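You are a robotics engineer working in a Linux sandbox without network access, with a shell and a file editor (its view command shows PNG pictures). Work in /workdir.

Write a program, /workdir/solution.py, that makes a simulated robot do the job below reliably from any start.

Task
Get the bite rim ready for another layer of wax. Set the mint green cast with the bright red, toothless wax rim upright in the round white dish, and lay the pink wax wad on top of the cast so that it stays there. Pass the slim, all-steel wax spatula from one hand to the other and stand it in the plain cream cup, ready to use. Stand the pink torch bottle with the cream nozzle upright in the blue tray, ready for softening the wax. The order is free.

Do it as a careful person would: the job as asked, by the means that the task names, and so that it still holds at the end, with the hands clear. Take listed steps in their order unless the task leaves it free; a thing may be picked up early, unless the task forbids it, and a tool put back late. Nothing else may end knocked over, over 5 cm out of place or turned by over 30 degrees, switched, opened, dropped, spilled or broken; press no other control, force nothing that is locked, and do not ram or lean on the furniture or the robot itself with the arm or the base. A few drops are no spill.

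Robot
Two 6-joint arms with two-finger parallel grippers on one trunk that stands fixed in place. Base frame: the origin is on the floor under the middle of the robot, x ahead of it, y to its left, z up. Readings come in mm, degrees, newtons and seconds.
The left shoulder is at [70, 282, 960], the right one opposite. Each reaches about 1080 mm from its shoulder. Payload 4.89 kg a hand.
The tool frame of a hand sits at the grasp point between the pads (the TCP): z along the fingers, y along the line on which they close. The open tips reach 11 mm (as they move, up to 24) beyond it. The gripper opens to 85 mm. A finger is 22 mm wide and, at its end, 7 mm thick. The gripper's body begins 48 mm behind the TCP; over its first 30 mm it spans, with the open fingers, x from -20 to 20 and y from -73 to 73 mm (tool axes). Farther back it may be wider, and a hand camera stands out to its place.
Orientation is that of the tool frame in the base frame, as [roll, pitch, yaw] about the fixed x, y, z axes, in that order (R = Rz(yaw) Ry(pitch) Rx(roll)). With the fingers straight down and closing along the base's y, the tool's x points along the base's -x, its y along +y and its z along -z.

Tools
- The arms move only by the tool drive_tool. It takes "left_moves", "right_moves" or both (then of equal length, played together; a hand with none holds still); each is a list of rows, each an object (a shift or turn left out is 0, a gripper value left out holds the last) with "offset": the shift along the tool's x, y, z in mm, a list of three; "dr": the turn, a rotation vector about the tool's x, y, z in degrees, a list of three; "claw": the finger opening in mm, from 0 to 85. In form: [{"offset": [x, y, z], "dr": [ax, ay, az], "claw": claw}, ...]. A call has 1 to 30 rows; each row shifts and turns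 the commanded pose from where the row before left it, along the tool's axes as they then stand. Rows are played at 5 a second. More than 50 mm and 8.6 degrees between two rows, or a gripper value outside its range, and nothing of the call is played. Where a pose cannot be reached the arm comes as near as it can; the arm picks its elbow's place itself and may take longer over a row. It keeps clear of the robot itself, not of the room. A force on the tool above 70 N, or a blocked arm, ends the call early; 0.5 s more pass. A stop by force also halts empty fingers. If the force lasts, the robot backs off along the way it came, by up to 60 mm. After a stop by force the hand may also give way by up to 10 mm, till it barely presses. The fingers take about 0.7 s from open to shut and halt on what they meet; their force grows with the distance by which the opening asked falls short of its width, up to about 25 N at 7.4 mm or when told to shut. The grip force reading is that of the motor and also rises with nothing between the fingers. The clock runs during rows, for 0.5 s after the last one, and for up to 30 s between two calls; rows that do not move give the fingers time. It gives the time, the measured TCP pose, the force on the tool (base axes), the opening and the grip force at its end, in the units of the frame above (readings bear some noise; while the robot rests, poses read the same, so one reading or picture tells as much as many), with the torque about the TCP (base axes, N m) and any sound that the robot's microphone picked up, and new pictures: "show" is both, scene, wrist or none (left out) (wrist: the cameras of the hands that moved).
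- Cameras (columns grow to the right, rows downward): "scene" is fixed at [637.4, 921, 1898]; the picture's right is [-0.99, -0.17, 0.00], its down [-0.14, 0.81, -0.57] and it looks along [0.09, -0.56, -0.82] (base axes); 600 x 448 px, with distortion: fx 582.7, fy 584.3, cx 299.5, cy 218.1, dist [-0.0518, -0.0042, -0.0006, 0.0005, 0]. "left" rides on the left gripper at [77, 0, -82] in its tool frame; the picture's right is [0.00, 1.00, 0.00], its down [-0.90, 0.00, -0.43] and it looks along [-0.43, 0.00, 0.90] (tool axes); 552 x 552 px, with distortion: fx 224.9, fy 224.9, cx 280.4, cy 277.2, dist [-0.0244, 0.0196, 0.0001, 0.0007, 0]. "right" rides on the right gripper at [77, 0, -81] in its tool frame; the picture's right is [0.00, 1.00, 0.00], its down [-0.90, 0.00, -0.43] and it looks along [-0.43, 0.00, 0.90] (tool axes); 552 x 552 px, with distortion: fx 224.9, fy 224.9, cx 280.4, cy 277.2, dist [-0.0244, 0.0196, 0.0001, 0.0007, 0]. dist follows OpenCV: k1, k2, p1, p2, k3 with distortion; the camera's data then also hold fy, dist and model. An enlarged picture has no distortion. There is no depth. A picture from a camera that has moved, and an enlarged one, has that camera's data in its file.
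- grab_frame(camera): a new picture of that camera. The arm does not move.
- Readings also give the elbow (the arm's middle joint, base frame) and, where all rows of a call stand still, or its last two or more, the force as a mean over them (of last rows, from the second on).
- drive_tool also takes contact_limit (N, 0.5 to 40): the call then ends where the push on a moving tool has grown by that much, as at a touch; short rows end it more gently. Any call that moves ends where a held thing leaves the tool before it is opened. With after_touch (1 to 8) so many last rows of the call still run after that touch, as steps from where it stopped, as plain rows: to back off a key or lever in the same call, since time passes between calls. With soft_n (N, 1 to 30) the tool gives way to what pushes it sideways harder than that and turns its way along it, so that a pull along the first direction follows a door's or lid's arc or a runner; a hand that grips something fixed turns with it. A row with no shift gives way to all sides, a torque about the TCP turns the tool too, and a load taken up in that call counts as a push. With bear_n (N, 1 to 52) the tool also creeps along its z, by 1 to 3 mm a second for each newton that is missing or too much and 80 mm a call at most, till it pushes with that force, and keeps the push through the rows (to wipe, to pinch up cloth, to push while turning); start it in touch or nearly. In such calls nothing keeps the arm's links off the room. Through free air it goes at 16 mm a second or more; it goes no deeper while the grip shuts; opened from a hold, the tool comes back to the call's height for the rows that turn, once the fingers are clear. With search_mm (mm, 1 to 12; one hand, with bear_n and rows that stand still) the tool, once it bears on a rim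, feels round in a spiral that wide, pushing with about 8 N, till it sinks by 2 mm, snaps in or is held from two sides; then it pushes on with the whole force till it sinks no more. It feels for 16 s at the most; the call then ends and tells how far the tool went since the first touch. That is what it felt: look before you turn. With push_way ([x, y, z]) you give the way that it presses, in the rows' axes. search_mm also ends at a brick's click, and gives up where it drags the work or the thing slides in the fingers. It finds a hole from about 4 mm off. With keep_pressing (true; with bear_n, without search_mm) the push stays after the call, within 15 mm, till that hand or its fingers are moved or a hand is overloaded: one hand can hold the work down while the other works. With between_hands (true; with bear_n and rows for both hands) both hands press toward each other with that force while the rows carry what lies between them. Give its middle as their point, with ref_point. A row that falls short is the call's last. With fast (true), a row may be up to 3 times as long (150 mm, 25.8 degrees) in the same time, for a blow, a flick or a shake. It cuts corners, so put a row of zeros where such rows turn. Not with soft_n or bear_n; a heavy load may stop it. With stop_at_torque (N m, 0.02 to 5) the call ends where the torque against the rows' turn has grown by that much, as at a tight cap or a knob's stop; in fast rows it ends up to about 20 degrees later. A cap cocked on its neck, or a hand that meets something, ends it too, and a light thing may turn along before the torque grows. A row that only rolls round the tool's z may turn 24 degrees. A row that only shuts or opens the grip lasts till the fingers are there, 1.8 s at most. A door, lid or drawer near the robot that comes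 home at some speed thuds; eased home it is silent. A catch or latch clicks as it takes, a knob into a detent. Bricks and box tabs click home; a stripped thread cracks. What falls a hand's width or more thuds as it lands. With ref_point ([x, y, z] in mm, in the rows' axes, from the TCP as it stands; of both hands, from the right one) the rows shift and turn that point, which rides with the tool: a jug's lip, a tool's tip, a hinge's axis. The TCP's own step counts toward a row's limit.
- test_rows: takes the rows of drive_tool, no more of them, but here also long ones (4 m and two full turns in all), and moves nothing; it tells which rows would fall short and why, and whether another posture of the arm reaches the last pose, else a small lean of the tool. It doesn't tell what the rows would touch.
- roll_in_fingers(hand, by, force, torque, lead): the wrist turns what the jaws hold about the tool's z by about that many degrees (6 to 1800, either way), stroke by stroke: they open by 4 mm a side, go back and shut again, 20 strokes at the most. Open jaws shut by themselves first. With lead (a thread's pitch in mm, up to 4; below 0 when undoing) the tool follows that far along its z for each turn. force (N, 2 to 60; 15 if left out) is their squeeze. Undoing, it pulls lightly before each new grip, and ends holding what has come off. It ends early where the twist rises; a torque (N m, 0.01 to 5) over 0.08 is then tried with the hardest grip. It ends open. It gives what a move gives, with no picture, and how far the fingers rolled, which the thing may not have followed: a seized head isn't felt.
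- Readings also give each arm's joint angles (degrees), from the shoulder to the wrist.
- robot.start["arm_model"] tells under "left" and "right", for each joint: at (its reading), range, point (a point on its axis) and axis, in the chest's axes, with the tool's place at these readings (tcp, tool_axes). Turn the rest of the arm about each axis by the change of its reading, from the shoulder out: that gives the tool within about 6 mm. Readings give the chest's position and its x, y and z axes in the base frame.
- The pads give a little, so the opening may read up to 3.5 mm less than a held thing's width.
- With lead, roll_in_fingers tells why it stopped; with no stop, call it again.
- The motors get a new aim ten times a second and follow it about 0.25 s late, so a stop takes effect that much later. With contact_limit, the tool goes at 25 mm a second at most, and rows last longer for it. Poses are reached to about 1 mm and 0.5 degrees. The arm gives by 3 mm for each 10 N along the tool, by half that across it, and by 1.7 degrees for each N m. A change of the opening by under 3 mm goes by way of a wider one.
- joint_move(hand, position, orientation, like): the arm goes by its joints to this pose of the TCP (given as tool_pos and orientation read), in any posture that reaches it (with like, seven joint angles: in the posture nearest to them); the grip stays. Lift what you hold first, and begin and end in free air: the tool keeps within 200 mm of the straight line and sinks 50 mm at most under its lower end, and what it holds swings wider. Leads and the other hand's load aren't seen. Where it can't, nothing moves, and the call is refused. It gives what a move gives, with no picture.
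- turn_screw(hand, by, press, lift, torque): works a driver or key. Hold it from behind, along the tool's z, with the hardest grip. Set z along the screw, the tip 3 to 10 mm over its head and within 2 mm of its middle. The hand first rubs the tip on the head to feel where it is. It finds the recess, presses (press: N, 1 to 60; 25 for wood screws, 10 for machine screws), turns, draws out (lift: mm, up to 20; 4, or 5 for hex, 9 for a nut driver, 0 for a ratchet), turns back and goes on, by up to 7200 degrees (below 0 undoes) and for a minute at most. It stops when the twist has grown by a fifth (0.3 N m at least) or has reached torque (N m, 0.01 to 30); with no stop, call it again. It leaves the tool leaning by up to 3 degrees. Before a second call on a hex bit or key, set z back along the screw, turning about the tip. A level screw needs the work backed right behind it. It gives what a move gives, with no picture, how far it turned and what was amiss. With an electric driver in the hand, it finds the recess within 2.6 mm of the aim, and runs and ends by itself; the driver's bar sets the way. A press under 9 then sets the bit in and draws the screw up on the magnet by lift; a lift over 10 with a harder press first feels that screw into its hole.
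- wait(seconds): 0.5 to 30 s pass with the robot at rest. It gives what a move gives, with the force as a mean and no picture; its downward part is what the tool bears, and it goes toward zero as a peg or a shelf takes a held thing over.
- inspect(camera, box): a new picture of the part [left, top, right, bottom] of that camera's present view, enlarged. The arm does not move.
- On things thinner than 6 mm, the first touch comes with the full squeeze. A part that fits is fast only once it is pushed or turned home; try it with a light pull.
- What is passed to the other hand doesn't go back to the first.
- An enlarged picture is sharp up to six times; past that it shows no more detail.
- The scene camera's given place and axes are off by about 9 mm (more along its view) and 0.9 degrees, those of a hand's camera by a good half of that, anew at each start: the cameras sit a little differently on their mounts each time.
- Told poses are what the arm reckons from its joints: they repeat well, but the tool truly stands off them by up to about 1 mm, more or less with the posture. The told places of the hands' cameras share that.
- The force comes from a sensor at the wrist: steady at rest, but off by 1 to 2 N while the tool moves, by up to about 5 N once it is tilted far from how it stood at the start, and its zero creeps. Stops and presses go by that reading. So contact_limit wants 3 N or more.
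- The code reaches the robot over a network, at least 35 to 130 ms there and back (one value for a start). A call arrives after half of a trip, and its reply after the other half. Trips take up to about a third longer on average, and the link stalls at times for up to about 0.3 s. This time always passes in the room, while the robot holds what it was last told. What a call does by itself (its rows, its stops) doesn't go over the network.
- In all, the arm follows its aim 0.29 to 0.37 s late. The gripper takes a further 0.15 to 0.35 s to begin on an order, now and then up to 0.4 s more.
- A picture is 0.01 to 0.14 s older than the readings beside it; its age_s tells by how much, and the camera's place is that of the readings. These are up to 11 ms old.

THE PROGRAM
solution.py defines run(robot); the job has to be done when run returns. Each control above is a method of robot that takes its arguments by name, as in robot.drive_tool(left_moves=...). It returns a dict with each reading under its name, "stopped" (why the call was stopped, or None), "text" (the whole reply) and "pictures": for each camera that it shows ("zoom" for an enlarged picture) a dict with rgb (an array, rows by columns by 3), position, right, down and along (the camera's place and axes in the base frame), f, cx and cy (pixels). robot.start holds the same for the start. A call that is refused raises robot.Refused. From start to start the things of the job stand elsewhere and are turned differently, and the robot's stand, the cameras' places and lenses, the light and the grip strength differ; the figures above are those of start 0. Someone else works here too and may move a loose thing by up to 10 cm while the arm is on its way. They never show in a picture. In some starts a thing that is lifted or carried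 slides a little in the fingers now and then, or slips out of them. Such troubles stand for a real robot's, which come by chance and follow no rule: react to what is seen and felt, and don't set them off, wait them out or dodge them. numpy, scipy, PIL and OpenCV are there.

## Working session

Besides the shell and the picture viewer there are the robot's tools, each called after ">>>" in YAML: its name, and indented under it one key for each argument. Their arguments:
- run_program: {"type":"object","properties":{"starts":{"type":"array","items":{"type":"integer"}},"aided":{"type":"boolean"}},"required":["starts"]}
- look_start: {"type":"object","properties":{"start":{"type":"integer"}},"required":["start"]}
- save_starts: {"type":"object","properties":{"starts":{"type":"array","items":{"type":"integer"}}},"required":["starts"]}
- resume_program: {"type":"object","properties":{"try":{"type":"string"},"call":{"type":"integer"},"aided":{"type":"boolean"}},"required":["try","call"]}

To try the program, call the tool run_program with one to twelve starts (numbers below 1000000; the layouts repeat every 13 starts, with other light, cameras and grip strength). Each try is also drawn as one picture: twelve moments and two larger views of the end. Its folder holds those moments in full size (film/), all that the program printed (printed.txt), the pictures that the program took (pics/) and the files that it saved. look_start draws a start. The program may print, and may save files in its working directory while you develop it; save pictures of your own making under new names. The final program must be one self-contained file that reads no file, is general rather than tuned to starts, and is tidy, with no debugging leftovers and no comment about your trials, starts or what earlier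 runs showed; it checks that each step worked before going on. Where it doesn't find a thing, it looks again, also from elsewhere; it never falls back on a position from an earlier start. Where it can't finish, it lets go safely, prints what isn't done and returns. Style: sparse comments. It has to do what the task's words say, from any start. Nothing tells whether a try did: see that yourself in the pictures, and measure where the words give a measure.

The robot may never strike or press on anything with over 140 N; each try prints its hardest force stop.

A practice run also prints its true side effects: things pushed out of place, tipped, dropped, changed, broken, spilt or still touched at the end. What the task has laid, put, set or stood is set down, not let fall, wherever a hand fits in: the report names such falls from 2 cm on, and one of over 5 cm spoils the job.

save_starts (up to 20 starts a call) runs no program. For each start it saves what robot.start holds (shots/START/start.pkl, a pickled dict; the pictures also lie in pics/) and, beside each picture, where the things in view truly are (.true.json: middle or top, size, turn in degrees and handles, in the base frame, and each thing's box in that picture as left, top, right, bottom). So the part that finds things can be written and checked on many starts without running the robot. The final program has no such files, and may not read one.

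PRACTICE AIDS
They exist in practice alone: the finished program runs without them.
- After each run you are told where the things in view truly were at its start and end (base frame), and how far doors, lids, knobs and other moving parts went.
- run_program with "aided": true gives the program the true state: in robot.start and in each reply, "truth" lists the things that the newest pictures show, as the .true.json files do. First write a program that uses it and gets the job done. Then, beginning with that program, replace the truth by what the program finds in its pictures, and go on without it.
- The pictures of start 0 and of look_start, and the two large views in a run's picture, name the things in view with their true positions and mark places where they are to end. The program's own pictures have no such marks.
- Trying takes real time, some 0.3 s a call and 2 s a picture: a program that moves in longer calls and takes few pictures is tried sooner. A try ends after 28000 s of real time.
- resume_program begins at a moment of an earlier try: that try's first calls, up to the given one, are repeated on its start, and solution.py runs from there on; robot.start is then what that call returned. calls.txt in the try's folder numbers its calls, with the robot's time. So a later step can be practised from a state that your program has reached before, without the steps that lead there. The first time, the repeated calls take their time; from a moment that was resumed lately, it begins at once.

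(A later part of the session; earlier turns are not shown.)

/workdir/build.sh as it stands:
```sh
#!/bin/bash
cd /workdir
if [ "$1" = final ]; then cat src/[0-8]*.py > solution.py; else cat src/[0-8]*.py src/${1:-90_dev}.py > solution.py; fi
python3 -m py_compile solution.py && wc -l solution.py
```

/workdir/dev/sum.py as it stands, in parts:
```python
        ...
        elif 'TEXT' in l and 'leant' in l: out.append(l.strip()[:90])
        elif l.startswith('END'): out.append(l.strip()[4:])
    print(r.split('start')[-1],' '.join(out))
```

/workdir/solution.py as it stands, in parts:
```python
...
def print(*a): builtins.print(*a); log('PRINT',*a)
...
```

```bash
cd /workdir/dev && cat /tmp/dry1.txt; sed -i "s/abs(float(l.split()\[4\]))>4/float(l.split()[4])>4/" sum.py; sed -i "s/        elif l.startswith('END')/        elif 'TEXT' in l and 'leant' in l: out.append(l.strip()[:90])\n        elif l.startswith('END')/" sum.py; python3 sum.py '017*' | cut -c1-700
```

```text
(3, 'spatula', 5003) [108, -100, -79] False spatula no hand can take the spatula where it is
(3, 'spatula', 7003) [101, -88, -72] False spatula no hand can take the spatula where it is
(5, 'spatula', 6005) [109, -81, 106] False spatula no hand can take the spatula where it is
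(6, 'spatula', 6006) [103, -67, 105] False spatula no hand can take the spatula where it is
(7, 'spatula', 1007) [114, -185, 101] False spatula no free way for the right hand
(7, 'spatula', 4007) [113, -67, 82] False spatula no hand can take the spatula where it is
(7, 'spatula', 7007) [116, -186, 99] False spatula no free way for the right hand
(8, 'spatula', 8) [136, -254, 101] False spatula no hand can take the spatula where it is
(12, 'spatula', 12) [107, -78, -104] False spatula no hand can take the spatula where it is
(12, 'spatula', 2012) [103, -24, -95] False spatula no hand can take the spatula where it is
(0, 'left', 0) [12, 195, 3] False spatula no hand can take the spatula where it is
(5, 'left', 5) [-28, 252, 51] False spatula no hand can take the spatula where it is
(5, 'left', 4005) [35, 314, 133] False spatula no hand can take the spatula where it is
(5, 'left', 5005) [-69, 71, 103] False spatula no hand can take the spatula where it is
(8, 'left', 7008) [114, 351, 65] False spatula no hand can take the spatula where it is
(11, 'left', 2011) [-2, 173, 84] False spatula no hand can take the spatula where it is
(12, 'left', 2012) [-63, 132, 59] False spatula no hand can take the spatula where it is
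Counter({('left', True): 97, ('spatula', True): 94, ('spatula', False): 10, ('left', False): 7})
34 #22F:torch 0.36 <torch: scenario abort> Rt-0.7 Rt0.0 <cast: scenario abort> Rc0.5 Rc1.1 <wad: scenario abort> Rw-0.1 Rw8.8 <spatula: scenario abort pass> Rs4.3 <spatula: scenario abort> Rs-12.9 #231cupl 0.42[2,-4,1,0] #234spatulal 0.90[-6,3,2,0] #237spatulal 0.78[-8,5,2,2] #248cupr 0.56[-1,-2,1,0] Rs0.4 #255cupl 0.68[-2,-4,1,0] fill0.333 fill0.336 real 686 cpu 28 robot 399
35 <torch: scenario abort> Rt0.0 Rt0.5 <cast: scenario abort> Rc0.8 <cast: the cast is not where it was last seen> Rc1.4 #150 wad slid 5.5 err [ 1 -2 -4 -4] <wad: scenario abort> Rw-4.8 Rw7.7 #185castr 0.71[-1,0,0,0] <spatula: scenario abort pass> Rs2.7 <spatula: scenario abort> Rs-12.4 #241cupl 0.38[-2,3,1,0] #244spatulal 0.37[-5,6,2,-1] #246spatular 0.31[-2,1,2,1] #251spatulal 0.61[-3,6,2,0] #253spatulal 0.69[-3,6,2,0] #254spatulal 0.71[-3,6,2,0] Rs-0.9 fill0.205 fill0.225 real 759 cpu 36 robot 438
```

```bash
cd /workdir && ./build.sh
```

```text
1400 solution.py
```

>>> run_program:
  starts: [39,40,41,42,43,44,45,46,47,48,49,50]
  aided: true

```text
start 39: the program ran to its end; ended at 220 s after 144 calls; force stops 0; side effects: none; picture: runs/018_start39/film.png
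truly, at the start (base frame, mm): mint cast with wax rim middle [892.0, 110.0, 766.0], turned 91.0 degrees; white plastic dish middle [738.0, -51.0, 758.0], turned 146.0 degrees; steel wax spatula middle [934.0, -54.0, 754.0], turned -98.0 degrees; instrument cup middle [932.0, 310.0, 798.0], turned -179.0 degrees; alcohol torch bottle middle [770.0, -180.0, 807.0], turned -90.0 degrees; finished tray top [778.0, 438.0, 754.0], turned -95.0 degrees; pink wax wad middle [626.0, -101.0, 760.0], turned -95.0 degrees; torch head middle [770.0, -181.0, 828.0], turned -90.0 degrees; blue job tray middle [778.0, 438.0, 765.0], turned -95.0 degrees
truly, at the end (base frame, mm): mint cast with wax rim middle [739.0, -54.0, 769.0], turned 90.0 degrees; white plastic dish middle [739.0, -52.0, 758.0], turned 146.0 degrees; steel wax spatula middle [910.0, 310.0, 833.0], turned -4.0 degrees; instrument cup middle [932.0, 310.0, 798.0], turned -179.0 degrees; alcohol torch bottle middle [777.0, 438.0, 811.0], turned -87.0 degrees; finished tray top [778.0, 438.0, 754.0], turned -95.0 degrees; pink wax wad middle [733.0, -54.0, 779.0], turned -87.0 degrees; torch head middle [777.0, 436.0, 832.0], turned -87.0 degrees; blue job tray middle [778.0, 438.0, 765.0], turned -95.0 degrees
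truly, parts that move: tooth case lid turns from 0 (shut) to 150 (open) degrees: -0 at the start, -0 to -0 on the way, -0 at the end; tooth case lid turns from 0 (shut) to 150 (open) degrees: -0 at the start, -0 to -0 on the way, -0 at the end; tooth case lid turns from 0 (shut) to 150 (open) degrees: -0 at the start, -0 to -0 on the way, -0 at the end; tooth case lid turns from 0 (shut) to 150 (open) degrees: -0 at the start, -0 to -0 on the way, -0 at the end; tooth case lid turns from 0 (shut) to 150 (open) degrees: -0 at the start, -0 to -0 on the way, -0 at the end; tooth case lid turns from 0 (shut) to 150 (open) degrees: -0 at the start, -0 to -0 on the way, -0 at the end

start 40: the program ran to its end; ended at 215 s after 145 calls; force stops 0; side effects: none; picture: runs/018_start40/film.png
truly, at the start (base frame, mm): mint cast with wax rim middle [842.0, 174.0, 766.0], turned -19.0 degrees; white plastic dish middle [678.0, 60.0, 758.0], turned -166.0 degrees; steel wax spatula middle [875.0, -119.0, 754.0], turned -85.0 degrees; instrument cup middle [833.0, 371.0, 798.0], turned 156.0 degrees; alcohol torch bottle middle [720.0, -180.0, 807.0], turned -90.0 degrees; finished tray top [628.0, 303.0, 754.0], turned 68.0 degrees; pink wax wad middle [616.0, -71.0, 760.0], turned 60.0 degrees; torch head middle [720.0, -181.0, 828.0], turned -90.0 degrees; blue job tray middle [628.0, 303.0, 765.0], turned 68.0 degrees; yellow note middle [992.0, 268.0, 1027.0], turned -90.0 degrees
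truly, at the end (base frame, mm): mint cast with wax rim middle [678.0, 62.0, 769.0], turned -20.0 degrees; white plastic dish middle [678.0, 60.0, 758.0], turned -166.0 degrees; steel wax spatula middle [811.0, 371.0, 832.0], turned 6.0 degrees; instrument cup middle [833.0, 371.0, 798.0], turned 156.0 degrees; alcohol torch bottle middle [629.0, 304.0, 811.0], turned -86.0 degrees; finished tray top [628.0, 303.0, 754.0], turned 68.0 degrees; pink wax wad middle [679.0, 69.0, 778.0], turned -15.0 degrees; torch head middle [629.0, 303.0, 832.0], turned -86.0 degrees; blue job tray middle [628.0, 303.0, 765.0], turned 68.0 degrees
truly, parts that move: tooth case lid turns from 0 (shut) to 150 (open) degrees: -0 at the start, -0 to -0 on the way, -0 at the end; tooth case lid turns from 0 (shut) to 150 (open) degrees: -0 at the start, -0 to -0 on the way, -0 at the end; tooth case lid turns from 0 (shut) to 150 (open) degrees: -0 at the start, -0 to -0 on the way, -0 at the end; tooth case lid turns from 0 (shut) to 150 (open) degrees: -0 at the start, -0 to -0 on the way, -0 at the end; tooth case lid turns from 0 (shut) to 150 (open) degrees: -0 at the start, -0 to -0 on the way, -0 at the end; tooth case lid turns from 0 (shut) to 150 (open) degrees: -0 at the start, -0 to -0 on the way, -0 at the end; tooth case lid turns from 0 (shut) to 150 (open) degrees: -0 at the start, -0 to -0 on the way, -0 at the end

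start 41: the program ran to its end; ended at 259 s after 192 calls; force stops 0; side effects: none; picture: runs/018_start41/film.png
truly, at the start (base frame, mm): mint cast with wax rim middle [839.0, 86.0, 766.0], turned -23.0 degrees; white plastic dish middle [690.0, -2.0, 758.0], turned -46.0 degrees; steel wax spatula middle [869.0, -74.0, 754.0], turned -75.0 degrees; instrument cup middle [892.0, 296.0, 798.0], turned 14.0 degrees; alcohol torch bottle middle [720.0, -180.0, 807.0], turned -90.0 degrees; finished tray top [646.0, 330.0, 754.0], turned 77.0 degrees; pink wax wad middle [557.0, 37.0, 760.0], turned 132.0 degrees; torch head middle [720.0, -181.0, 828.0], turned -90.0 degrees; blue job tray middle [646.0, 330.0, 765.0], turned 77.0 degrees; white note middle [991.0, -138.0, 1012.0], turned -90.0 degrees
truly, at the end (base frame, mm): mint cast with wax rim middle [689.0, -3.0, 769.0], turned -20.0 degrees; white plastic dish middle [690.0, -2.0, 758.0], turned -46.0 degrees; steel wax spatula middle [871.0, 295.0, 832.0], turned 0.0 degrees; instrument cup middle [892.0, 296.0, 798.0], turned 14.0 degrees; alcohol torch bottle middle [646.0, 329.0, 811.0], turned -89.0 degrees; finished tray top [646.0, 330.0, 754.0], turned 77.0 degrees; pink wax wad middle [692.0, 1.0, 779.0], turned 162.0 degrees; torch head middle [646.0, 328.0, 832.0], turned -89.0 degrees; blue job tray middle [646.0, 330.0, 765.0], turned 77.0 degrees
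truly, parts that move: tooth case lid turns from 0 (shut) to 150 (open) degrees: -0 at the start, -0 to -0 on the way, -0 at the end; tooth case lid turns from 0 (shut) to 150 (open) degrees: -0 at the start, -0 to -0 on the way, -0 at the end; tooth case lid turns from 0 (shut) to 150 (open) degrees: -0 at the start, -0 to -0 on the way, -0 at the end; tooth case lid turns from 0 (shut) to 150 (open) degrees: -0 at the start, -0 to -0 on the way, -0 at the end; tooth case lid turns from 0 (shut) to 150 (open) degrees: -0 at the start, -0 to -0 on the way, -0 at the end; tooth case lid turns from 0 (shut) to 150 (open) degrees: -0 at the start, -0 to -0 on the way, -0 at the end; tooth case lid turns from 0 (shut) to 150 (open) degrees: -0 at the start, -0 to -0 on the way, -0 at the end
torch: the torch does not sit in the fingers as it was taken
torch: the torch does not sit in the fingers as it was taken

start 42: the program ran to its end; ended at 222 s after 146 calls; force stops 0; side effects: none; picture: runs/018_start42/film.png
truly, at the start (base frame, mm): mint cast with wax rim middle [827.0, 171.0, 766.0], turned 20.0 degrees; white plastic dish middle [518.0, 51.0, 758.0], turned -7.0 degrees; steel wax spatula middle [800.0, -53.0, 754.0], turned -79.0 degrees; instrument cup middle [795.0, 423.0, 798.0], turned -171.0 degrees; alcohol torch bottle middle [670.0, -130.0, 807.0], turned -90.0 degrees; finished tray top [577.0, 403.0, 754.0], turned -51.0 degrees; pink wax wad middle [722.0, 34.0, 760.0], turned 113.0 degrees; torch head middle [670.0, -131.0, 828.0], turned -90.0 degrees; blue job tray middle [577.0, 403.0, 765.0], turned -51.0 degrees; white note middle [941.0, -87.0, 1012.0], turned -90.0 degrees
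truly, at the end (base frame, mm): mint cast with wax rim middle [517.0, 50.0, 769.0], turned 20.0 degrees; white plastic dish middle [518.0, 51.0, 758.0], turned -7.0 degrees; steel wax spatula middle [773.0, 423.0, 833.0], turned 2.0 degrees; instrument cup middle [795.0, 423.0, 798.0], turned -171.0 degrees; alcohol torch bottle middle [576.0, 403.0, 811.0], turned -90.0 degrees; finished tray top [577.0, 403.0, 754.0], turned -51.0 degrees; pink wax wad middle [516.0, 56.0, 779.0], turned -156.0 degrees; torch head middle [576.0, 402.0, 832.0], turned -90.0 degrees; blue job tray middle [577.0, 403.0, 765.0], turned -51.0 degrees; yellow note middle [942.0, 318.0, 1027.0], turned -90.0 degrees
truly, parts that move: tooth case lid turns from 0 (shut) to 150 (open) degrees: -0 at the start, -0 to -0 on the way, -0 at the end; tooth case lid turns from 0 (shut) to 150 (open) degrees: -0 at the start, -0 to -0 on the way, -0 at the end; tooth case lid turns from 0 (shut) to 150 (open) degrees: -0 at the start, -0 to -0 on the way, -0 at the end; tooth case lid turns from 0 (shut) to 150 (open) degrees: -0 at the start, -0 to -0 on the way, -0 at the end; tooth case lid turns from 0 (shut) to 150 (open) degrees: -0 at the start, -0 to -0 on the way, -0 at the end; tooth case lid turns from 0 (shut) to 150 (open) degrees: -0 at the start, -0 to -0 on the way, -0 at the end; tooth case lid turns from 0 (shut) to 150 (open) degrees: -0 at the start, -0 to -0 on the way, -0 at the end

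start 43: the program ran to its end; ended at 219 s after 147 calls; force stops 0; side effects: none; picture: runs/018_start43/film.png
truly, at the start (base frame, mm): mint cast with wax rim middle [862.0, 56.0, 766.0], turned -12.0 degrees; white plastic dish middle [517.0, -292.0, 758.0], turned -96.0 degrees; steel wax spatula middle [809.0, -211.0, 754.0], turned -117.0 degrees; instrument cup middle [864.0, 160.0, 798.0], turned 62.0 degrees; alcohol torch bottle middle [670.0, -330.0, 807.0], turned -90.0 degrees; finished tray top [622.0, 289.0, 754.0], turned -101.0 degrees; pink wax wad middle [763.0, -359.0, 760.0], turned 60.0 degrees; yellow note middle [942.0, 118.0, 1027.0], turned -90.0 degrees; blue job tray middle [622.0, 289.0, 765.0], turned -101.0 degrees; torch head middle [670.0, -331.0, 828.0], turned -90.0 degrees; beige note middle [943.0, 3.0, 1012.0], turned -90.0 degrees; black phone middle [963.0, 270.0, 829.0], turned -46.0 degrees; white note middle [941.0, -287.0, 1012.0], turned -90.0 degrees; cream note middle [935.0, -78.0, 1012.0], turned -90.0 degrees; yellow study cast middle [1037.0, 20.0, 1074.0], turned -100.0 degrees; grey phone stand middle [959.0, 158.0, 766.0], turned -96.0 degrees
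truly, at the end (base frame, mm): mint cast with wax rim middle [517.0, -290.0, 769.0], turned -15.0 degrees; white plastic dish middle [517.0, -292.0, 758.0], turned -96.0 degrees; steel wax spatula middle [843.0, 161.0, 832.0], turned 0.0 degrees; instrument cup middle [864.0, 160.0, 798.0], turned 62.0 degrees; alcohol torch bottle middle [622.0, 290.0, 811.0], turned -90.0 degrees; finished tray top [622.0, 289.0, 754.0], turned -101.0 degrees; pink wax wad middle [518.0, -283.0, 778.0], turned -5.0 degrees; torch head middle [622.0, 289.0, 832.0], turned -90.0 degrees; blue job tray middle [622.0, 289.0, 765.0], turned -101.0 degrees; white note middle [941.0, -287.0, 1012.0], turned -90.0 degrees
truly, parts that move: tooth case lid turns from 0 (shut) to 150 (open) degrees: -0 at the start, -0 to -0 on the way, -0 at the end; tooth case lid turns from 0 (shut) to 150 (open) degrees: -0 at the start, -0 to -0 on the way, -0 at the end; tooth case lid turns from 0 (shut) to 150 (open) degrees: -0 at the start, -0 to -0 on the way, -0 at the end; tooth case lid turns from 0 (shut) to 150 (open) degrees: -0 at the start, -0 to -0 on the way, -0 at the end; tooth case lid turns from 0 (shut) to 150 (open) degrees: -0 at the start, -0 to -0 on the way, -0 at the end; tooth case lid turns from 0 (shut) to 150 (open) degrees: -0 at the start, -0 to -0 on the way, -0 at the end; tooth case lid turns from 0 (shut) to 150 (open) degrees: -0 at the start, -0 to -0 on the way, -0 at the end; tooth case lid turns from 0 (shut) to 150 (open) degrees: -0 at the start, -0 to -0 on the way, -0 at the end

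start 44: the program ran to its end; ended at 225 s after 167 calls; force stops 0; side effects: none; picture: runs/018_start44/film.png
truly, at the start (base frame, mm): mint cast with wax rim middle [891.0, 216.0, 766.0], turned -107.0 degrees; white plastic dish middle [721.0, 145.0, 758.0], turned -74.0 degrees; steel wax spatula middle [882.0, -26.0, 754.0], turned 92.0 degrees; instrument cup middle [918.0, 431.0, 798.0], turned -112.0 degrees; alcohol torch bottle middle [770.0, -130.0, 807.0], turned -90.0 degrees; finished tray top [740.0, 419.0, 754.0], turned -57.0 degrees; pink wax wad middle [600.0, 104.0, 760.0], turned 21.0 degrees; torch head middle [770.0, -131.0, 828.0], turned -90.0 degrees; blue job tray middle [740.0, 419.0, 765.0], turned -57.0 degrees; yellow note middle [1042.0, 318.0, 1027.0], turned -90.0 degrees
truly, at the end (base frame, mm): mint cast with wax rim middle [723.0, 145.0, 769.0], turned -110.0 degrees; white plastic dish middle [721.0, 145.0, 758.0], turned -74.0 degrees; steel wax spatula middle [896.0, 434.0, 833.0], turned -179.0 degrees; instrument cup middle [918.0, 431.0, 798.0], turned -112.0 degrees; alcohol torch bottle middle [738.0, 422.0, 811.0], turned -84.0 degrees; finished tray top [740.0, 419.0, 754.0], turned -57.0 degrees; pink wax wad middle [729.0, 143.0, 778.0], turned 75.0 degrees; torch head middle [738.0, 421.0, 832.0], turned -84.0 degrees; blue job tray middle [740.0, 419.0, 765.0], turned -57.0 degrees
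truly, parts that move: tooth case lid turns from 0 (shut) to 150 (open) degrees: -0 at the start, -0 to -0 on the way, -0 at the end; tooth case lid turns from 0 (shut) to 150 (open) degrees: -0 at the start, -0 to -0 on the way, -0 at the end; tooth case lid turns from 0 (shut) to 150 (open) degrees: -0 at the start, -0 to -0 on the way, -0 at the end; tooth case lid turns from 0 (shut) to 150 (open) degrees: -0 at the start, -0 to -0 on the way, -0 at the end; tooth case lid turns from 0 (shut) to 150 (open) degrees: -0 at the start, -0 to -0 on the way, -0 at the end; tooth case lid turns from 0 (shut) to 150 (open) degrees: -0 at the start, -0 to -0 on the way, -0 at the end; tooth case lid turns from 0 (shut) to 150 (open) degrees: -0 at the start, -0 to -0 on the way, -0 at the end; lighter button slides from 0 (shut) to 4 (open) mm: -0 at the start, -0 to -0 on the way, -0 at the end
torch: the torch does not sit in the fingers as it was taken

start 45: the program ran to its end; ended at 233 s after 161 calls; force stops 0; side effects: none; picture: runs/018_start45/film.png
truly, at the start (base frame, mm): mint cast with wax rim middle [787.0, 204.0, 766.0], turned -88.0 degrees; white plastic dish middle [527.0, 8.0, 758.0], turned -128.0 degrees; steel wax spatula middle [738.0, -69.0, 754.0], turned 84.0 degrees; instrument cup middle [749.0, 384.0, 798.0], turned 141.0 degrees; alcohol torch bottle middle [620.0, -180.0, 807.0], turned -90.0 degrees; finished tray top [561.0, 304.0, 754.0], turned -47.0 degrees; pink wax wad middle [527.0, -150.0, 760.0], turned 114.0 degrees; torch head middle [620.0, -181.0, 828.0], turned -90.0 degrees; blue job tray middle [561.0, 304.0, 765.0], turned -47.0 degrees; yellow note middle [892.0, 268.0, 1027.0],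 turned -90.0 degrees; beige note middle [893.0, 153.0, 1012.0], turned -90.0 degrees; cream note middle [885.0, 72.0, 1012.0], turned -90.0 degrees
truly, at the end (base frame, mm): mint cast with wax rim middle [528.0, 8.0, 769.0], turned -90.0 degrees; white plastic dish middle [527.0, 8.0, 758.0], turned -128.0 degrees; steel wax spatula middle [728.0, 386.0, 832.0], turned 179.0 degrees; instrument cup middle [749.0, 384.0, 798.0], turned 141.0 degrees; alcohol torch bottle middle [564.0, 304.0, 811.0], turned -91.0 degrees; finished tray top [561.0, 304.0, 754.0], turned -47.0 degrees; pink wax wad middle [535.0, 8.0, 778.0], turned 93.0 degrees; torch head middle [564.0, 303.0, 832.0], turned -91.0 degrees; blue job tray middle [561.0, 304.0, 765.0], turned -47.0 degrees; yellow note middle [892.0, 268.0, 1027.0], turned -90.0 degrees; beige note middle [893.0, 153.0, 1012.0], turned -90.0 degrees; white note middle [891.0, -137.0, 1012.0], turned -90.0 degrees; black phone middle [913.0, 420.0, 829.0], turned -46.0 degrees
truly, parts that move: tooth case lid turns from 0 (shut) to 150 (open) degrees: -0 at the start, -0 to -0 on the way, -0 at the end; tooth case lid turns from 0 (shut) to 150 (open) degrees: -0 at the start, -0 to -0 on the way, -0 at the end; tooth case lid turns from 0 (shut) to 150 (open) degrees: -0 at the start, -0 to -0 on the way, -0 at the end; tooth case lid turns from 0 (shut) to 150 (open) degrees: -0 at the start, -0 to -0 on the way, -0 at the end; tooth case lid turns from 0 (shut) to 150 (open) degrees: -0 at the start, -0 to -0 on the way, -0 at the end; tooth case lid turns from 0 (shut) to 150 (open) degrees: -0 at the start, -0 to -0 on the way, -0 at the end; tooth case lid turns from 0 (shut) to 150 (open) degrees: -0 at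 the start, -0 to -0 on the way, -0 at the end; tooth case lid turns from 0 (shut) to 150 (open) degrees: -0 at the start, -0 to -0 on the way, -0 at the end
wad: the wad is not where it was last seen

start 46: the program ran to its end; ended at 209 s after 145 calls; force stops 0; side effects: none; picture: runs/018_start46/film.png
truly, at the start (base frame, mm): mint cast with wax rim middle [887.0, 22.0, 766.0], turned -106.0 degrees; white plastic dish middle [632.0, -99.0, 758.0], turned -49.0 degrees; steel wax spatula middle [827.0, -226.0, 754.0], turned 94.0 degrees; instrument cup middle [792.0, 187.0, 798.0], turned -140.0 degrees; alcohol torch bottle middle [670.0, -330.0, 807.0], turned -90.0 degrees; finished tray top [588.0, 95.0, 754.0], turned 136.0 degrees; pink wax wad middle [626.0, -227.0, 760.0], turned 14.0 degrees; torch head middle [670.0, -331.0, 828.0], turned -90.0 degrees; blue job tray middle [588.0, 95.0, 765.0], turned 136.0 degrees; yellow note middle [942.0, 118.0, 1027.0], turned -90.0 degrees; white note middle [941.0, -287.0, 1012.0], turned -90.0 degrees; beige note middle [943.0, 3.0, 1012.0], turned -90.0 degrees
truly, at the end (base frame, mm): mint cast with wax rim middle [633.0, -100.0, 769.0], turned -114.0 degrees; white plastic dish middle [632.0, -99.0, 758.0], turned -48.0 degrees; steel wax spatula middle [770.0, 187.0, 833.0], turned 177.0 degrees; instrument cup middle [792.0, 187.0, 798.0], turned -140.0 degrees; alcohol torch bottle middle [588.0, 96.0, 811.0], turned -89.0 degrees; finished tray top [588.0, 95.0, 754.0], turned 136.0 degrees; pink wax wad middle [638.0, -103.0, 779.0], turned 67.0 degrees; torch head middle [588.0, 95.0, 832.0], turned -89.0 degrees; white note middle [941.0, -287.0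, 1012.0], turned -90.0 degrees; blue job tray middle [588.0, 95.0, 765.0], turned 136.0 degrees
truly, parts that move: tooth case lid turns from 0 (shut) to 150 (open) degrees: -0 at the start, -0 to -0 on the way, -0 at the end; tooth case lid turns from 0 (shut) to 150 (open) degrees: -0 at the start, -0 to -0 on the way, -0 at the end; tooth case lid turns from 0 (shut) to 150 (open) degrees: -0 at the start, -0 to -0 on the way, -0 at the end; tooth case lid turns from 0 (shut) to 150 (open) degrees: -0 at the start, -0 to -0 on the way, -0 at the end; tooth case lid turns from 0 (shut) to 150 (open) degrees: -0 at the start, -0 to -0 on the way, -0 at the end; tooth case lid turns from 0 (shut) to 150 (open) degrees: -0 at the start, -0 to -0 on the way, -0 at the end; tooth case lid turns from 0 (shut) to 150 (open) degrees: -0 at the start, -0 to -0 on the way, -0 at the end; tooth case lid turns from 0 (shut) to 150 (open) degrees: -0 at the start, -0 to -0 on the way, -0 at the end

start 47: the program ran to its end; ended at 230 s after 164 calls; force stops 0; side effects: none; picture: runs/018_start47/film.png
truly, at the start (base frame, mm): mint cast with wax rim middle [950.0, 223.0, 766.0], turned 12.0 degrees; white plastic dish middle [671.0, 110.0, 758.0], turned 92.0 degrees; steel wax spatula middle [922.0, -79.0, 754.0], turned 106.0 degrees; instrument cup middle [907.0, 458.0, 798.0], turned 71.0 degrees; alcohol torch bottle middle [770.0, -130.0, 807.0], turned -90.0 degrees; finished tray top [731.0, 428.0, 754.0], turned -74.0 degrees; pink wax wad middle [766.0, 29.0, 760.0], turned -176.0 degrees; torch head middle [770.0, -131.0, 828.0], turned -90.0 degrees; blue job tray middle [731.0, 428.0, 765.0], turned -74.0 degrees
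truly, at the end (base frame, mm): mint cast with wax rim middle [671.0, 108.0, 769.0], turned 9.0 degrees; white plastic dish middle [671.0, 110.0, 758.0], turned 92.0 degrees; steel wax spatula middle [886.0, 458.0, 832.0], turned 179.0 degrees; instrument cup middle [907.0, 458.0, 798.0], turned 71.0 degrees; alcohol torch bottle middle [733.0, 426.0, 811.0], turned -87.0 degrees; finished tray top [731.0, 428.0, 754.0], turned -74.0 degrees; pink wax wad middle [670.0, 113.0, 779.0], turned -170.0 degrees; torch head middle [733.0, 425.0, 832.0], turned -87.0 degrees; blue job tray middle [731.0, 428.0, 765.0], turned -74.0 degrees
truly, parts that move: tooth case lid turns from 0 (shut) to 150 (open) degrees: -0 at the start, -0 to -0 on the way, -0 at the end; tooth case lid turns from 0 (shut) to 150 (open) degrees: -0 at the start, -0 to -0 on the way, -0 at the end; tooth case lid turns from 0 (shut) to 150 (open) degrees: -0 at the start, -0 to -0 on the way, -0 at the end; tooth case lid turns from 0 (shut) to 150 (open) degrees: -0 at the start, -0 to -0 on the way, -0 at the end; tooth case lid turns from 0 (shut) to 150 (open) degrees: -0 at the start, -0 to -0 on the way, -0 at the end; tooth case lid turns from 0 (shut) to 150 (open) degrees: -0 at the start, -0 to -0 on the way, -0 at the end; tooth case lid turns from 0 (shut) to 150 (open) degrees: -0 at the start, -0 to -0 on the way, -0 at the end; tooth case lid turns from 0 (shut) to 150 (open) degrees: -0 at the start, -0 to -0 on the way, -0 at the end
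cast: the cast slipped from the left hand

start 48: the program ran to its end; ended at 236 s after 166 calls; force stops 0; side effects: none; picture: runs/018_start48/film.png
truly, at the start (base frame, mm): mint cast with wax rim middle [890.0, 85.0, 766.0], turned -158.0 degrees; white plastic dish middle [620.0, -134.0, 758.0], turned 123.0 degrees; steel wax spatula middle [862.0, -140.0, 754.0], turned -93.0 degrees; instrument cup middle [876.0, 240.0, 798.0], turned -16.0 degrees; alcohol torch bottle middle [720.0, -280.0, 807.0], turned -90.0 degrees; finished tray top [706.0, 186.0, 754.0], turned -46.0 degrees; pink wax wad middle [843.0, -324.0, 760.0], turned 105.0 degrees; blue job tray middle [706.0, 186.0, 765.0], turned -46.0 degrees; torch head middle [720.0, -281.0, 828.0], turned -90.0 degrees
truly, at the end (base frame, mm): mint cast with wax rim middle [621.0, -132.0, 769.0], turned -160.0 degrees; white plastic dish middle [620.0, -134.0, 758.0], turned 123.0 degrees; steel wax spatula middle [854.0, 241.0, 833.0], turned 3.0 degrees; instrument cup middle [876.0, 240.0, 798.0], turned -16.0 degrees; alcohol torch bottle middle [708.0, 189.0, 811.0], turned -95.0 degrees; finished tray top [706.0, 186.0, 754.0], turned -46.0 degrees; pink wax wad middle [623.0, -137.0, 779.0], turned 22.0 degrees; torch head middle [707.0, 188.0, 832.0], turned -95.0 degrees; blue job tray middle [706.0, 186.0, 765.0], turned -46.0 degrees
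truly, parts that move: tooth case lid turns from 0 (shut) to 150 (open) degrees: -0 at the start, -0 to -0 on the way, -0 at the end; tooth case lid turns from 0 (shut) to 150 (open) degrees: -0 at the start, -0 to -0 on the way, -0 at the end; tooth case lid turns from 0 (shut) to 150 (open) degrees: -0 at the start, -0 to -0 on the way, -0 at the end; tooth case lid turns from 0 (shut) to 150 (open) degrees: -0 at the start, -0 to -0 on the way, -0 at the end; tooth case lid turns from 0 (shut) to 150 (open) degrees: -0 at the start, -0 to -0 on the way, -0 at the end; tooth case lid turns from 0 (shut) to 150 (open) degrees: -0 at the start, -0 to -0 on the way, -0 at the end; tooth case lid turns from 0 (shut) to 150 (open) degrees: -0 at the start, -0 to -0 on the way, -0 at the end; tooth case lid turns from 0 (shut) to 150 (open) degrees: -0 at the start, -0 to -0 on the way, -0 at the end
torch: the torch does not sit in the fingers as it was taken

start 49: the program ran to its end; ended at 231 s after 160 calls; force stops 0; side effects: none; picture: runs/018_start49/film.png
truly, at the start (base frame, mm): mint cast with wax rim middle [943.0, 52.0, 766.0], turned 165.0 degrees; white plastic dish middle [695.0, -12.0, 758.0], turned 57.0 degrees; steel wax spatula middle [959.0, -153.0, 754.0], turned 65.0 degrees; instrument cup middle [967.0, 349.0, 798.0], turned 165.0 degrees; alcohol torch bottle middle [820.0, -230.0, 807.0], turned -90.0 degrees; finished tray top [769.0, 334.0, 754.0], turned 132.0 degrees; pink wax wad middle [816.0, -127.0, 760.0], turned -59.0 degrees; torch head middle [820.0, -231.0, 828.0], turned -90.0 degrees; blue job tray middle [769.0, 334.0, 765.0], turned 132.0 degrees
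truly, at the end (base frame, mm): mint cast with wax rim middle [696.0, -14.0, 769.0], turned 161.0 degrees; white plastic dish middle [695.0, -12.0, 758.0], turned 57.0 degrees; steel wax spatula middle [944.0, 347.0, 834.0], turned -179.0 degrees; instrument cup middle [967.0, 349.0, 798.0], turned 165.0 degrees; alcohol torch bottle middle [769.0, 332.0, 811.0], turned -90.0 degrees; finished tray top [769.0, 334.0, 754.0], turned 132.0 degrees; pink wax wad middle [693.0, -19.0, 779.0], turned -20.0 degrees; torch head middle [769.0, 331.0, 832.0], turned -90.0 degrees; blue job tray middle [769.0, 334.0, 765.0], turned 132.0 degrees
truly, parts that move: tooth case lid turns from 0 (shut) to 150 (open) degrees: -0 at the start, -0 to -0 on the way, -0 at the end; tooth case lid turns from 0 (shut) to 150 (open) degrees: -0 at the start, -0 to -0 on the way, -0 at the end; tooth case lid turns from 0 (shut) to 150 (open) degrees: -0 at the start, -0 to -0 on the way, -0 at the end; tooth case lid turns from 0 (shut) to 150 (open) degrees: -0 at the start, -0 to -0 on the way, -0 at the end; tooth case lid turns from 0 (shut) to 150 (open) degrees: -0 at the start, -0 to -0 on the way, -0 at the end; tooth case lid turns from 0 (shut) to 150 (open) degrees: -0 at the start, -0 to -0 on the way, -0 at the end; lighter button slides from 0 (shut) to 4 (open) mm: -0 at the start, -0 to -0 on the way, -0 at the end
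wad: the wad is not where it was last seen

start 50: the program ran to its end; ended at 233 s after 161 calls; force stops 0; side effects: none; picture: runs/018_start50/film.png
truly, at the start (base frame, mm): mint cast with wax rim middle [781.0, 163.0, 766.0], turned -110.0 degrees; white plastic dish middle [632.0, -6.0, 758.0], turned 120.0 degrees; steel wax spatula middle [777.0, -126.0, 754.0], turned 94.0 degrees; instrument cup middle [794.0, 308.0, 798.0], turned -116.0 degrees; alcohol torch bottle middle [620.0, -230.0, 807.0], turned -90.0 degrees; finished tray top [591.0, 214.0, 754.0], turned 114.0 degrees; pink wax wad middle [477.0, -81.0, 760.0], turned 159.0 degrees; torch head middle [620.0, -231.0, 828.0], turned -90.0 degrees; blue job tray middle [591.0, 214.0, 765.0], turned 114.0 degrees; white note middle [891.0, -187.0, 1012.0], turned -90.0 degrees; yellow note middle [892.0, 218.0, 1027.0], turned -90.0 degrees; cream note middle [885.0, 22.0, 1012.0], turned -90.0 degrees; beige note middle [893.0, 103.0, 1012.0], turned -90.0 degrees
truly, at the end (base frame, mm): mint cast with wax rim middle [636.0, -8.0, 769.0], turned -113.0 degrees; white plastic dish middle [632.0, -6.0, 758.0], turned 120.0 degrees; steel wax spatula middle [773.0, 308.0, 832.0], turned 180.0 degrees; instrument cup middle [794.0, 308.0, 798.0], turned -116.0 degrees; alcohol torch bottle middle [589.0, 213.0, 811.0], turned -96.0 degrees; finished tray top [591.0, 214.0, 754.0], turned 114.0 degrees; pink wax wad middle [641.0, -10.0, 779.0], turned 69.0 degrees; torch head middle [589.0, 211.0, 832.0], turned -96.0 degrees; blue job tray middle [591.0, 214.0, 765.0], turned 114.0 degrees; yellow note middle [892.0, 218.0, 1027.0], turned -90.0 degrees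; white note middle [891.0, -187.0, 1012.0], turned -90.0 degrees; black phone middle [913.0, 370.0, 829.0], turned -46.0 degrees
truly, parts that move: tooth case lid turns from 0 (shut) to 150 (open) degrees: -0 at the start, -0 to -0 on the way, -0 at the end; tooth case lid turns from 0 (shut) to 150 (open) degrees: -0 at the start, -0 to -0 on the way, -0 at the end; tooth case lid turns from 0 (shut) to 150 (open) degrees: -0 at the start, -0 to -0 on the way, -0 at the end; tooth case lid turns from 0 (shut) to 150 (open) degrees: -0 at the start, -0 to -0 on the way, -0 at the end; tooth case lid turns from 0 (shut) to 150 (open) degrees: -0 at the start, -0 to -0 on the way, -0 at the end; tooth case lid turns from 0 (shut) to 150 (open) degrees: -0 at the start, -0 to -0 on the way, -0 at the end; tooth case lid turns from 0 (shut) to 150 (open) degrees: -0 at the start, -0 to -0 on the way, -0 at the end; tooth case lid turns from 0 (shut) to 150 (open) degrees: -0 at the start, -0 to -0 on the way, -0 at the end
wad: the wad is not where it was last seen
```

```bash
cd /workdir/dev; python3 sum.py '018*' | cut -c1-600
```

```text
39 Rt0.7 Rc0.4 Rw8.5 Rs-1.4 fill0.223 fill0.254 real 433 cpu 15 robot 220
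40 Rt1.5 Rc1.2 #90castr 0.69[4,-1,0,-1] Rw7.8 Rs-1.2 fill0.184 fill0.316 real 436 cpu 14 robot 215
41 #42 torch slid 11.5 err [ 3 -2 3 0] <torch: the torch does not sit in the fingers as it> Rt3.1 #64 torch slid 13.2 err [ 2 -1 4 0] <torch: the torch does not sit in the fingers as it> Rt3.6 Rt0.2 Rc1.3 Rw8.4 Rs-0.3 fill0.224 fill0.254 real 508 cpu 18 robot 259
42 Rt-0.3 Rc0.7 Rw7.5 Rs-0.9 fill0.181 fill0.327 real 448 cpu 15 robot 222
43 #22F:torch 0.47 #23F:torch 0.46 Rt0.0 Rc0.8 Rw8.1 Rs-2.8 fill0.209 fill0.142 real 421 cpu 15 robot 219
44 #41 torch slid 13.8 err [ 0 -1 5 0] <torch: the torch does not sit in the fingers as it> Rt5.2 Rt0.1 Rc2.5 Rw9.5 Rs0.6 fill0.169 fill0.235 real 451 cpu 16 robot 225
45 Rt0.8 Rc0.4 <wad: the wad is not where it was last seen> Rw7.7 Rs-0.2 fill0.226 fill0.317 real 459 cpu 17 robot 233
46 #22F:torch 0.39 Rt-0.0 Rc2.6 Rw7.9 Rs-3.3 fill0.163 fill0.291 real 413 cpu 14 robot 209
47 Rt1.3 <cast: the cast slipped from the left hand> Rc0.9 Rw6.6 Rs-1.1 fill0.165 fill0.230 real 463 cpu 17 robot 230
48 #22F:torch 0.36 #40 torch slid 12.7 err [1 0 4 0] <torch: the torch does not sit in the fingers as it> Rt4.2 #54torchr 0.77[-9,-5,0,0] Rt0.1 Rc1.7 #107 wad slid 4.2 err [ 1 -2 1 -4] #109 wad slid 4.5 err [ 1 -2 1 -5] Rw12.2 Rs-5.3 fill0.198 fill0.234 real 450 cpu 16 robot 236
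49 Rt0.4 Rc0.4 <wad: the wad is not where it was last seen> Rw8.0 Rs-1.4 fill0.176 #149castr 0.70[-2,1,0,-1] #151castr 0.70[-2,1,0,-2] fill0.173 real 444 cpu 16 robot 231
50 Rt0.9 Rc3.2 <wad: the wad is not where it was last seen> Rw7.7 Rs-2.7 fill0.229 fill0.252 real 444 cpu 15 robot 233
```

```bash
cd /workdir && ./build.sh final && (python3 -m pyflakes solution.py 2>&1 | head; awk 'length>125' solution.py | wc -l; awk 'length>120' solution.py | wc -l; python3 - <<'E'
import ast,re
s=open('/workdir/solution.py').read(); t=ast.parse(s)
names=set()
for n in ast.walk(t):
    if isinstance(n,(ast.FunctionDef,ast.ClassDef)): names.add(n.name)
    if isinstance(n,ast.Name) and isinstance(n.ctx,ast.Store): names.add(n.id)
    if isinstance(n,ast.alias): names.add(n.asname or n.name)
print([n for n in names if len(re.findall(r'\b'+re.escape(n)+r'\b',s))<2])
E
); grep -B8 -A2 "cast slipped" runs/018_start47/dev.txt | cut -c1-190; sed -n '/^class Job/,$p' solution.py
```

```text
1316 solution.py
python3.13: No module named pyflakes
3
12
[]
  #59 t85.0 left n2 [934.3 217.7 814.4] [-179.8   19.6 -168.4] F [ 0.4 -0.4 -0.6] open 85.2 0.1 
  #60 t87.2 left n6 [946.5 219.8 783. ] [ 179.7   20.5 -168.2] F [ 0.4  0.  -0.2] open 85.2 0.1 
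  #61 t89.5 left n2 [946.5 219.8 783.1] [ 179.7   20.5 -168.2] F [ 0.4  0.2 -0.7] open 58.5 21.4 
  #62 t91.0 left n4 [946.6 219.9 804.7] [ 179.7   20.5 -168.2] F [ 0.2  0.5 -1.9] open 58.5 21.7 
      truth mint cast with wax rim [950. 222. 766.] -> [950. 222. 788.] 12.0 0
 LOAD #63 cast slid 1.0 err [ 1 -1  1  0]
  #64 t93.3 left n9 [827.6 169.3 816.4] [-179.8   20.5 -168.9] F [0.4 0.3 0.8] open 0.0 17.6 stopped in row 7 (left hand): the held thing left the tool; the commanded pose is now the measure
      truth mint cast with wax rim [950. 222. 788.] -> [923. 211. 766.] 11.0 0
PRINT cast: the cast slipped from the left hand
  #68 t95.2 left n2 [828.5 169.8 815.8] [-179.8   20.5 -168.9] F [ 0.6 -0.1 -0.2] open 36.0 0.1 
  #69 t96.7 left n4 [810.  165.9 867.3] [-179.8   20.5 -168.9] F [ 0.6  0.4 -1.1] open 36.0 0.0 
class Job:
    def __init__(self, robot):
        readings = dict(robot.start)
        self.left, self.right = Hand(robot, readings, "left"), Hand(robot, readings, "right")
        self.bench = Bench((self.left, self.right))
        self.eyes = Eyes(robot, self.bench)
        self.places = self.bench.places
        self.passed, self.done = False, set()

    def holder(self):
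        return next((hand for hand in self.bench.hands if hand.load), None)

    def nearest_hand(self, name):
        return self.left if self.places[name][1] > self.bench.origin[1] else self.right

    def set_down_way(self, hand, load, angles):
        """The poses for setting the load down on its home (look, above, down), and their cost."""
        home = HOMES[load.name]
        place = self.places[home]
        seat = place[:3] + turned(SEAT[home], place[3])
        ways = []
        for yaw in yaws_like(place[3] - load.turn, 180) if home == "cast" else range(-180, 181, 10):
            price = 0.3 * abs(yaw - angles[0])
            if home == "cup":
                slant = -15 if load.turn else 15
                down = pose_with(seat + slant / 3 * heading(yaw), [yaw, load.turn + slant, 0], load.foot)
                plumb = pose_with(seat + [0, 0, CROSS[home]], [yaw, load.turn, 0], load.foot)
                ways.append((price, [plumb, plumb, down]))
            else:
                down = pose_with(seat, [yaw, angles[1], 0], load.foot)
            above = raised(down, CROSS[home])
            ways.append((price + 60 * (home == "cup"), [shifted(above, PEEK[home] * heading(yaw)), above, down]))
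        skip = ("arm", "load", "table", load.name) + {"tray": (), "cast": ("cast", "dish")}.get(home, (home,))
        return cheapest(ways, lambda way: self.bench.risk(hand, [*way, backed(way[2], HOVER)], load.width + 10, skip))

    def choose_grasp(self, name):
        def surcharge(grasp):
            risk = self.bench.risk(grasp.hand, [backed(grasp.pose, HOVER), grasp.pose, raised(grasp.pose, 25)],
                                   grasp.opening, ("arm", "table", name))
            if risk == np.inf or name == "spatula" and not self.passed:
                return risk
            return risk + self.set_down_way(grasp.hand, grasp.load, grasp.pose[3:])[1]

        hands = self.bench.hands if name != "spatula" else [self.left if self.passed else self.right]
        middle = (self.places[name][1] + self.places[HOMES[name]][1]) / 2
        grasp, _ = cheapest([(price - 0.2 * hand.sign * middle, grasp) for hand in hands
                             for price, grasp in grasps(hand, name, self.places[name])], surcharge)
        if grasp is None:
            raise Trouble(f"no hand can take the {name} where it is")
        return grasp

    def look_again(self, name, hand, poses, leeway=15):
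        """Finds the thing anew and corrects the poses by it."""
        old = self.places[name]
        if not self.eyes.locate(name, hand):
            raise Trouble(f"the {name} is not in sight")
        corrected = [carried_along(pose, old, self.places[name], SYMMETRY[name]) for pose in poses]
        if np.abs(corrected[0] - poses[0]).max() > leeway:
            raise Elsewhere(f"the {name} is not where it was last seen")
        return corrected

    def check_load(self, hand, leeway=8):
        if self.eyes.slide_of_load(hand) > leeway:
            raise Trouble(f"the {hand.load.name} does not sit in the fingers as it was taken")

    def pick(self, name):
        hand, pose, opening, load = self.choose_grasp(name)
        self.bench.park(self.bench.other(hand))
        self.bench.move(hand, backed(pose, HOVER), opening)
        pose, = self.look_again(name, hand, [pose])
        hand.go(backed(pose, HOVER - 15), backed(pose, NEAR), step=15)
        if name == "torch":  # its distance is judged better from farther off
            self.look_again(name, hand, [pose], leeway=25)
        else:
            pose, = self.look_again(name, hand, [pose])
        hand.go(backed(pose, NEAR - 4))
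        if hand.feel(backed(pose, 6 if name == "spatula" else 0)):
            raise Trouble(f"the fingers met something on their way to the {name}")
        if name == "spatula":
            hand.grip(18)
            if not hand.feel(raised(pose, -5), step=1.2, limit=3):
                raise Trouble("there is no worktop under the spatula")
            hand.go(raised(hand.pose, -0.2 * abs(pose[5])))
        hand.grip(0)
        if not hand.holds(load.width):
            raise Trouble(f"the fingers missed the {name}")
        hand.load = load
        hand.go(raised(hand.pose, 22), step=8)
        self.check_load(hand)

    def release(self, hand, floor):
        """Opens the fingers on a load that stands, and draws the hand back."""
        name, place = hand.load.name, hand.load_place
        self.places[name] = np.r_[place[:2], floor, place[3]]
        hand.let_go({"torch": 30, "spatula": 25}.get(name, 10))
        hand.go(backed(hand.pose, 35), step=10)
        hand.go(backed(hand.pose, HOVER - 35), claw=85)

    def carry(self, hand, goal):
        """Brings the load to the goal over its home, and makes sure of it before it crosses the rim."""
        poses = between([hand.pose, *self.bench.route(hand, goal), goal], 27, 7.5)[1:]
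        feet = poses[:, :3] + attitude(poses) @ hand.load.foot
        near = np.argmax([self.bench.depth_in(HOMES[hand.load.name], foot) > -55 for foot in feet])
        if near > 1:
            hand.go(*poses[:near])
            self.check_load(hand)
            poses = poses[near:]
        hand.go(*poses)

    def hover(self, hand):
        """Brings the load right above its home; returns the pose that sets it down."""
        name, home = hand.load.name, HOMES[hand.load.name]
        self.bench.park(self.bench.other(hand))
        for _ in range(3):
            way, _ = self.set_down_way(hand, hand.load, hand.pose[3:])
            if way is None:
                break
            self.carry(hand, way[0])
            height = hand.load_place[2]
            self.check_load(hand, leeway=25)
            with contextlib.suppress(Elsewhere):
                above, down = (raised(pose, height - hand.load_place[2]) for pose in self.look_again(home, hand, way[1:]))
                hand.go(above, step=15)
                return down
        raise Trouble(f"the {hand.side} hand cannot bring the {name} to the {home}")

    def put(self, hand):
        name, home = hand.load.name, HOMES[hand.load.name]
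        down = self.hover(hand)
        above = hand.pose
        floor = self.places[home][2] + SEAT[home][2]
        if not (hand.feel(raised(down, 12)) or hand.feel(raised(down, -12), step=2, limit=3)):
            hand.go(above, step=15)
            raise Trouble(f"there is no {home} under the {name}")
        if hand.load_place[2] - floor > EARLY[home]:
            self.eyes.slide_of_load(hand)
        if hand.load_place[2] - floor > EARLY[home]:
            hand.go(above, step=15)
            raise Trouble(f"the {name} caught on the {home}")
        if name == "wad":
            hand.go(raised(hand.pose, 1))
        self.release(hand, floor)

    def pass_spatula(self):
        giver, taker = self.right, self.left
        options = []
        for x, y, z in itertools.product(range(-200, 1, 40), range(-200, 201, 40), (25, 40, 60, 90)):
            foot = np.r_[self.bench.origin + [x, y], TOP + z]
            poses = (pose_with(foot, [90, giver.load.turn - 90 + SLOPE, 0], giver.load.foot),
                     pose_with(foot, [0, 0, SLOPE - 90], [0, 0, STICK_OUT]))
            options.append((0.15 * np.linalg.norm((poses[0] - giver.pose)[:2]) + 0.5 * abs(x + 100) + 2 * z, poses))
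        poses, _ = cheapest(options, lambda poses: (
            self.bench.risk(giver, [poses[0], backed(poses[0], 60)], None, ("arm",))
            + self.bench.risk(taker, [backed(poses[1], HOVER), poses[1]], 40, ("arm",))))
        if poses is None:
            raise Trouble("there is no room to pass the spatula")
        self.bench.park(taker)
        self.bench.move(giver, poses[0])
        self.bench.move(taker, backed(poses[1], HOVER), 40)
        if taker.feel(poses[1]):
            raise Trouble("the left hand met something on its way to the spatula")
        taker.grip(0)
        if not taker.holds(giver.load.width):
            raise Trouble("the left hand missed the spatula")
        giver.let_go(25)
        self.passed = True
        taker.load = rod_load(np.zeros(3), STICK_OUT, 0)
        giver.go(backed(giver.pose, 60), step=15)

    def lay_aside(self, hand):
        """Sets the load down where it hangs if that spot is free, else on the nearest free one."""
        self.eyes.slide_of_load(hand)
        load, here = hand.load, hand.load_place
        room = distance_to_prisms(np.append(here[:2], TOP + 2), self.bench.prisms(["table"])) - sum(SIZE[load.name][:3:2])
        if load.name != "spatula" and room > 0 and on_worktop(here, self.bench.origin, 15):
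            self.set_down_here(hand)
            return
        tilt = hand.pose[4] if load.name != "spatula" else load.turn - 90 if load.turn else 65
        spots = Grid(here, 240, 40.0).places().reshape(-1, 2)
        downs = [(np.linalg.norm(spot - here[:2]) + abs(turn),
                  pose_with([*spot, TOP + 2], [hand.pose[3] + turn, tilt, 0], load.foot))
                 for spot in spots[on_worktop(spots, self.bench.origin, 60)] for turn in (0, -45, 45)]
        down, _ = cheapest(downs, lambda down: self.bench.risk(
            hand, [raised(down, 30), down, backed(down, HOVER)], load.width + 30, ("table",)))
        if down is None:
            raise Trouble(f"there is no free spot for the {load.name}")
        self.bench.move(hand, raised(down, 30))
        self.set_down_here(hand)

    def set_down_here(self, hand):
        name = hand.load.name
        hand.feel(raised(hand.pose, TOP - 20 - hand.load_place[2]), step=3, limit=3)
        middle = in_base(hand.pose, hand.load.spheres).mean(0)
        self.release(hand, self.bench.floor(name, middle))
        self.places[name][:2] = middle[:2]

    def clear_hands(self):
        """Notes where a load was lost, and draws empty hands back from the worktop."""
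        for hand in self.bench.hands:
            if hand.load and not hand.holds(hand.load.width):
                middle = in_base(hand.pose, hand.load.spheres).mean(0)
                self.places[hand.load.name] = np.r_[middle[:2], self.bench.floor(hand.load.name, middle), 0]
                hand.load = None
            if not hand.load and hand.pose[2] < 940:
                with contextlib.suppress(Trouble):
                    hand.grip(max(hand.opening + 10, 36))
                    hand.go(backed(hand.pose, 55), step=20)

    def empty_hands(self):
        """Sets a load down on a free spot, else on whatever lies under it."""
        self.clear_hands()
        for way in (self.lay_aside, self.set_down_here):
            if self.holder():
                try:
                    way(self.holder())
                except Trouble:
                    self.clear_hands()

    def find(self, name, hand=None):
        """Finds the thing from where the hands are, else from above its last place, else by a search."""
        if name in self.places:
            if self.eyes.locate(name, hand or self.nearest_hand(name)):
                return
            hand = self.bench.other(self.holder()) if self.holder() else self.nearest_hand(name)
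            with contextlib.suppress(Trouble):
                self.eyes.look_down(hand, self.places[name], 280, 0)
                if self.eyes.locate(name, hand):
                    return
        if self.eyes.search([name]):
            raise Trouble(f"the {name} is not to be found")

    def in_place(self, name, hand):
        """Whether the pictures show the thing at its home."""
        home = HOMES[name]
        self.find(home, hand)
        if name != "spatula":
            self.find(name, hand)
            return self.bench.depth_in(home, self.places[name]) > INSIDE[home]
        if self.bench.depth_in(home, self.places[name]) > 0:
            for yaw in (None, -60, 30):
                if yaw is not None:
                    hand = self.left
                    self.eyes.look_down(hand, self.places[home] + [0, 0, 95, 0], 230, yaw)
                if self.eyes.cup_filled(hand):
                    return True
        self.find(name, hand)
        return False

    def still_in_place(self, name):
        """Looks at the thing and its home from above."""
        hand = self.nearest_hand(name)
        shift, yaw = {"torch": ([-110, 0, 70], 0), "spatula": ([0, 0, 95], -60)}.get(name, (0, 0))
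        with contextlib.suppress(Trouble):
            self.eyes.look_down(hand, self.places[name][:3] + shift, 240, yaw)
        with contextlib.suppress(Trouble):
            return self.in_place(name, hand)
        return False

    def attempt(self, name, look_first):
        """One attempt to bring the thing to its home; returns whether it is there."""
        if look_first and self.in_place(name, None):
            return True
        self.pick(name)
        if name == "spatula" and not self.passed:
            self.pass_spatula()
        hand = self.holder()
        self.put(hand)
        return self.in_place(name, hand)

    def finish(self, name):
        for count in range(8):
            try:
                if self.attempt(name, count > 0 or not {name, HOMES[name]} <= set(self.places)):
                    self.done.add(name)
                    return
            except Trouble as trouble:
                print(f"{name}: {trouble}")
                self.empty_hands()
                if self.holder():
                    raise

    def work(self):
        """Takes every step, then looks it all over and makes good what is amiss."""
        self.eyes.find_bench()
        self.eyes.search(list(SIZE))
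        for _ in range(3):
            for name in HOMES:
                if name not in self.done and (name != "wad" or "cast" in self.done):
                    self.finish(name)
            self.done = {name for name in HOMES if name in self.done and self.still_in_place(name)}
            if self.done == set(HOMES):
                return

    def withdraw(self):
        self.empty_hands()
        for hand in sorted(self.bench.hands, key=lambda hand: hand.pose[2]):
            with contextlib.suppress(Trouble):
                self.bench.park(hand)


def run(robot):
    job = Job(robot)
    try:
        job.work()
    except Trouble as trouble:
        print(trouble)
    finally:
        if job.bench.origin is not None:
            job.withdraw()
    for name, home in HOMES.items():
        if name not in job.done:
            print(f"Not done: bringing the {name} to the {home}.")
    if not job.passed:
        print("Not done: passing the spatula from hand to hand.")
```

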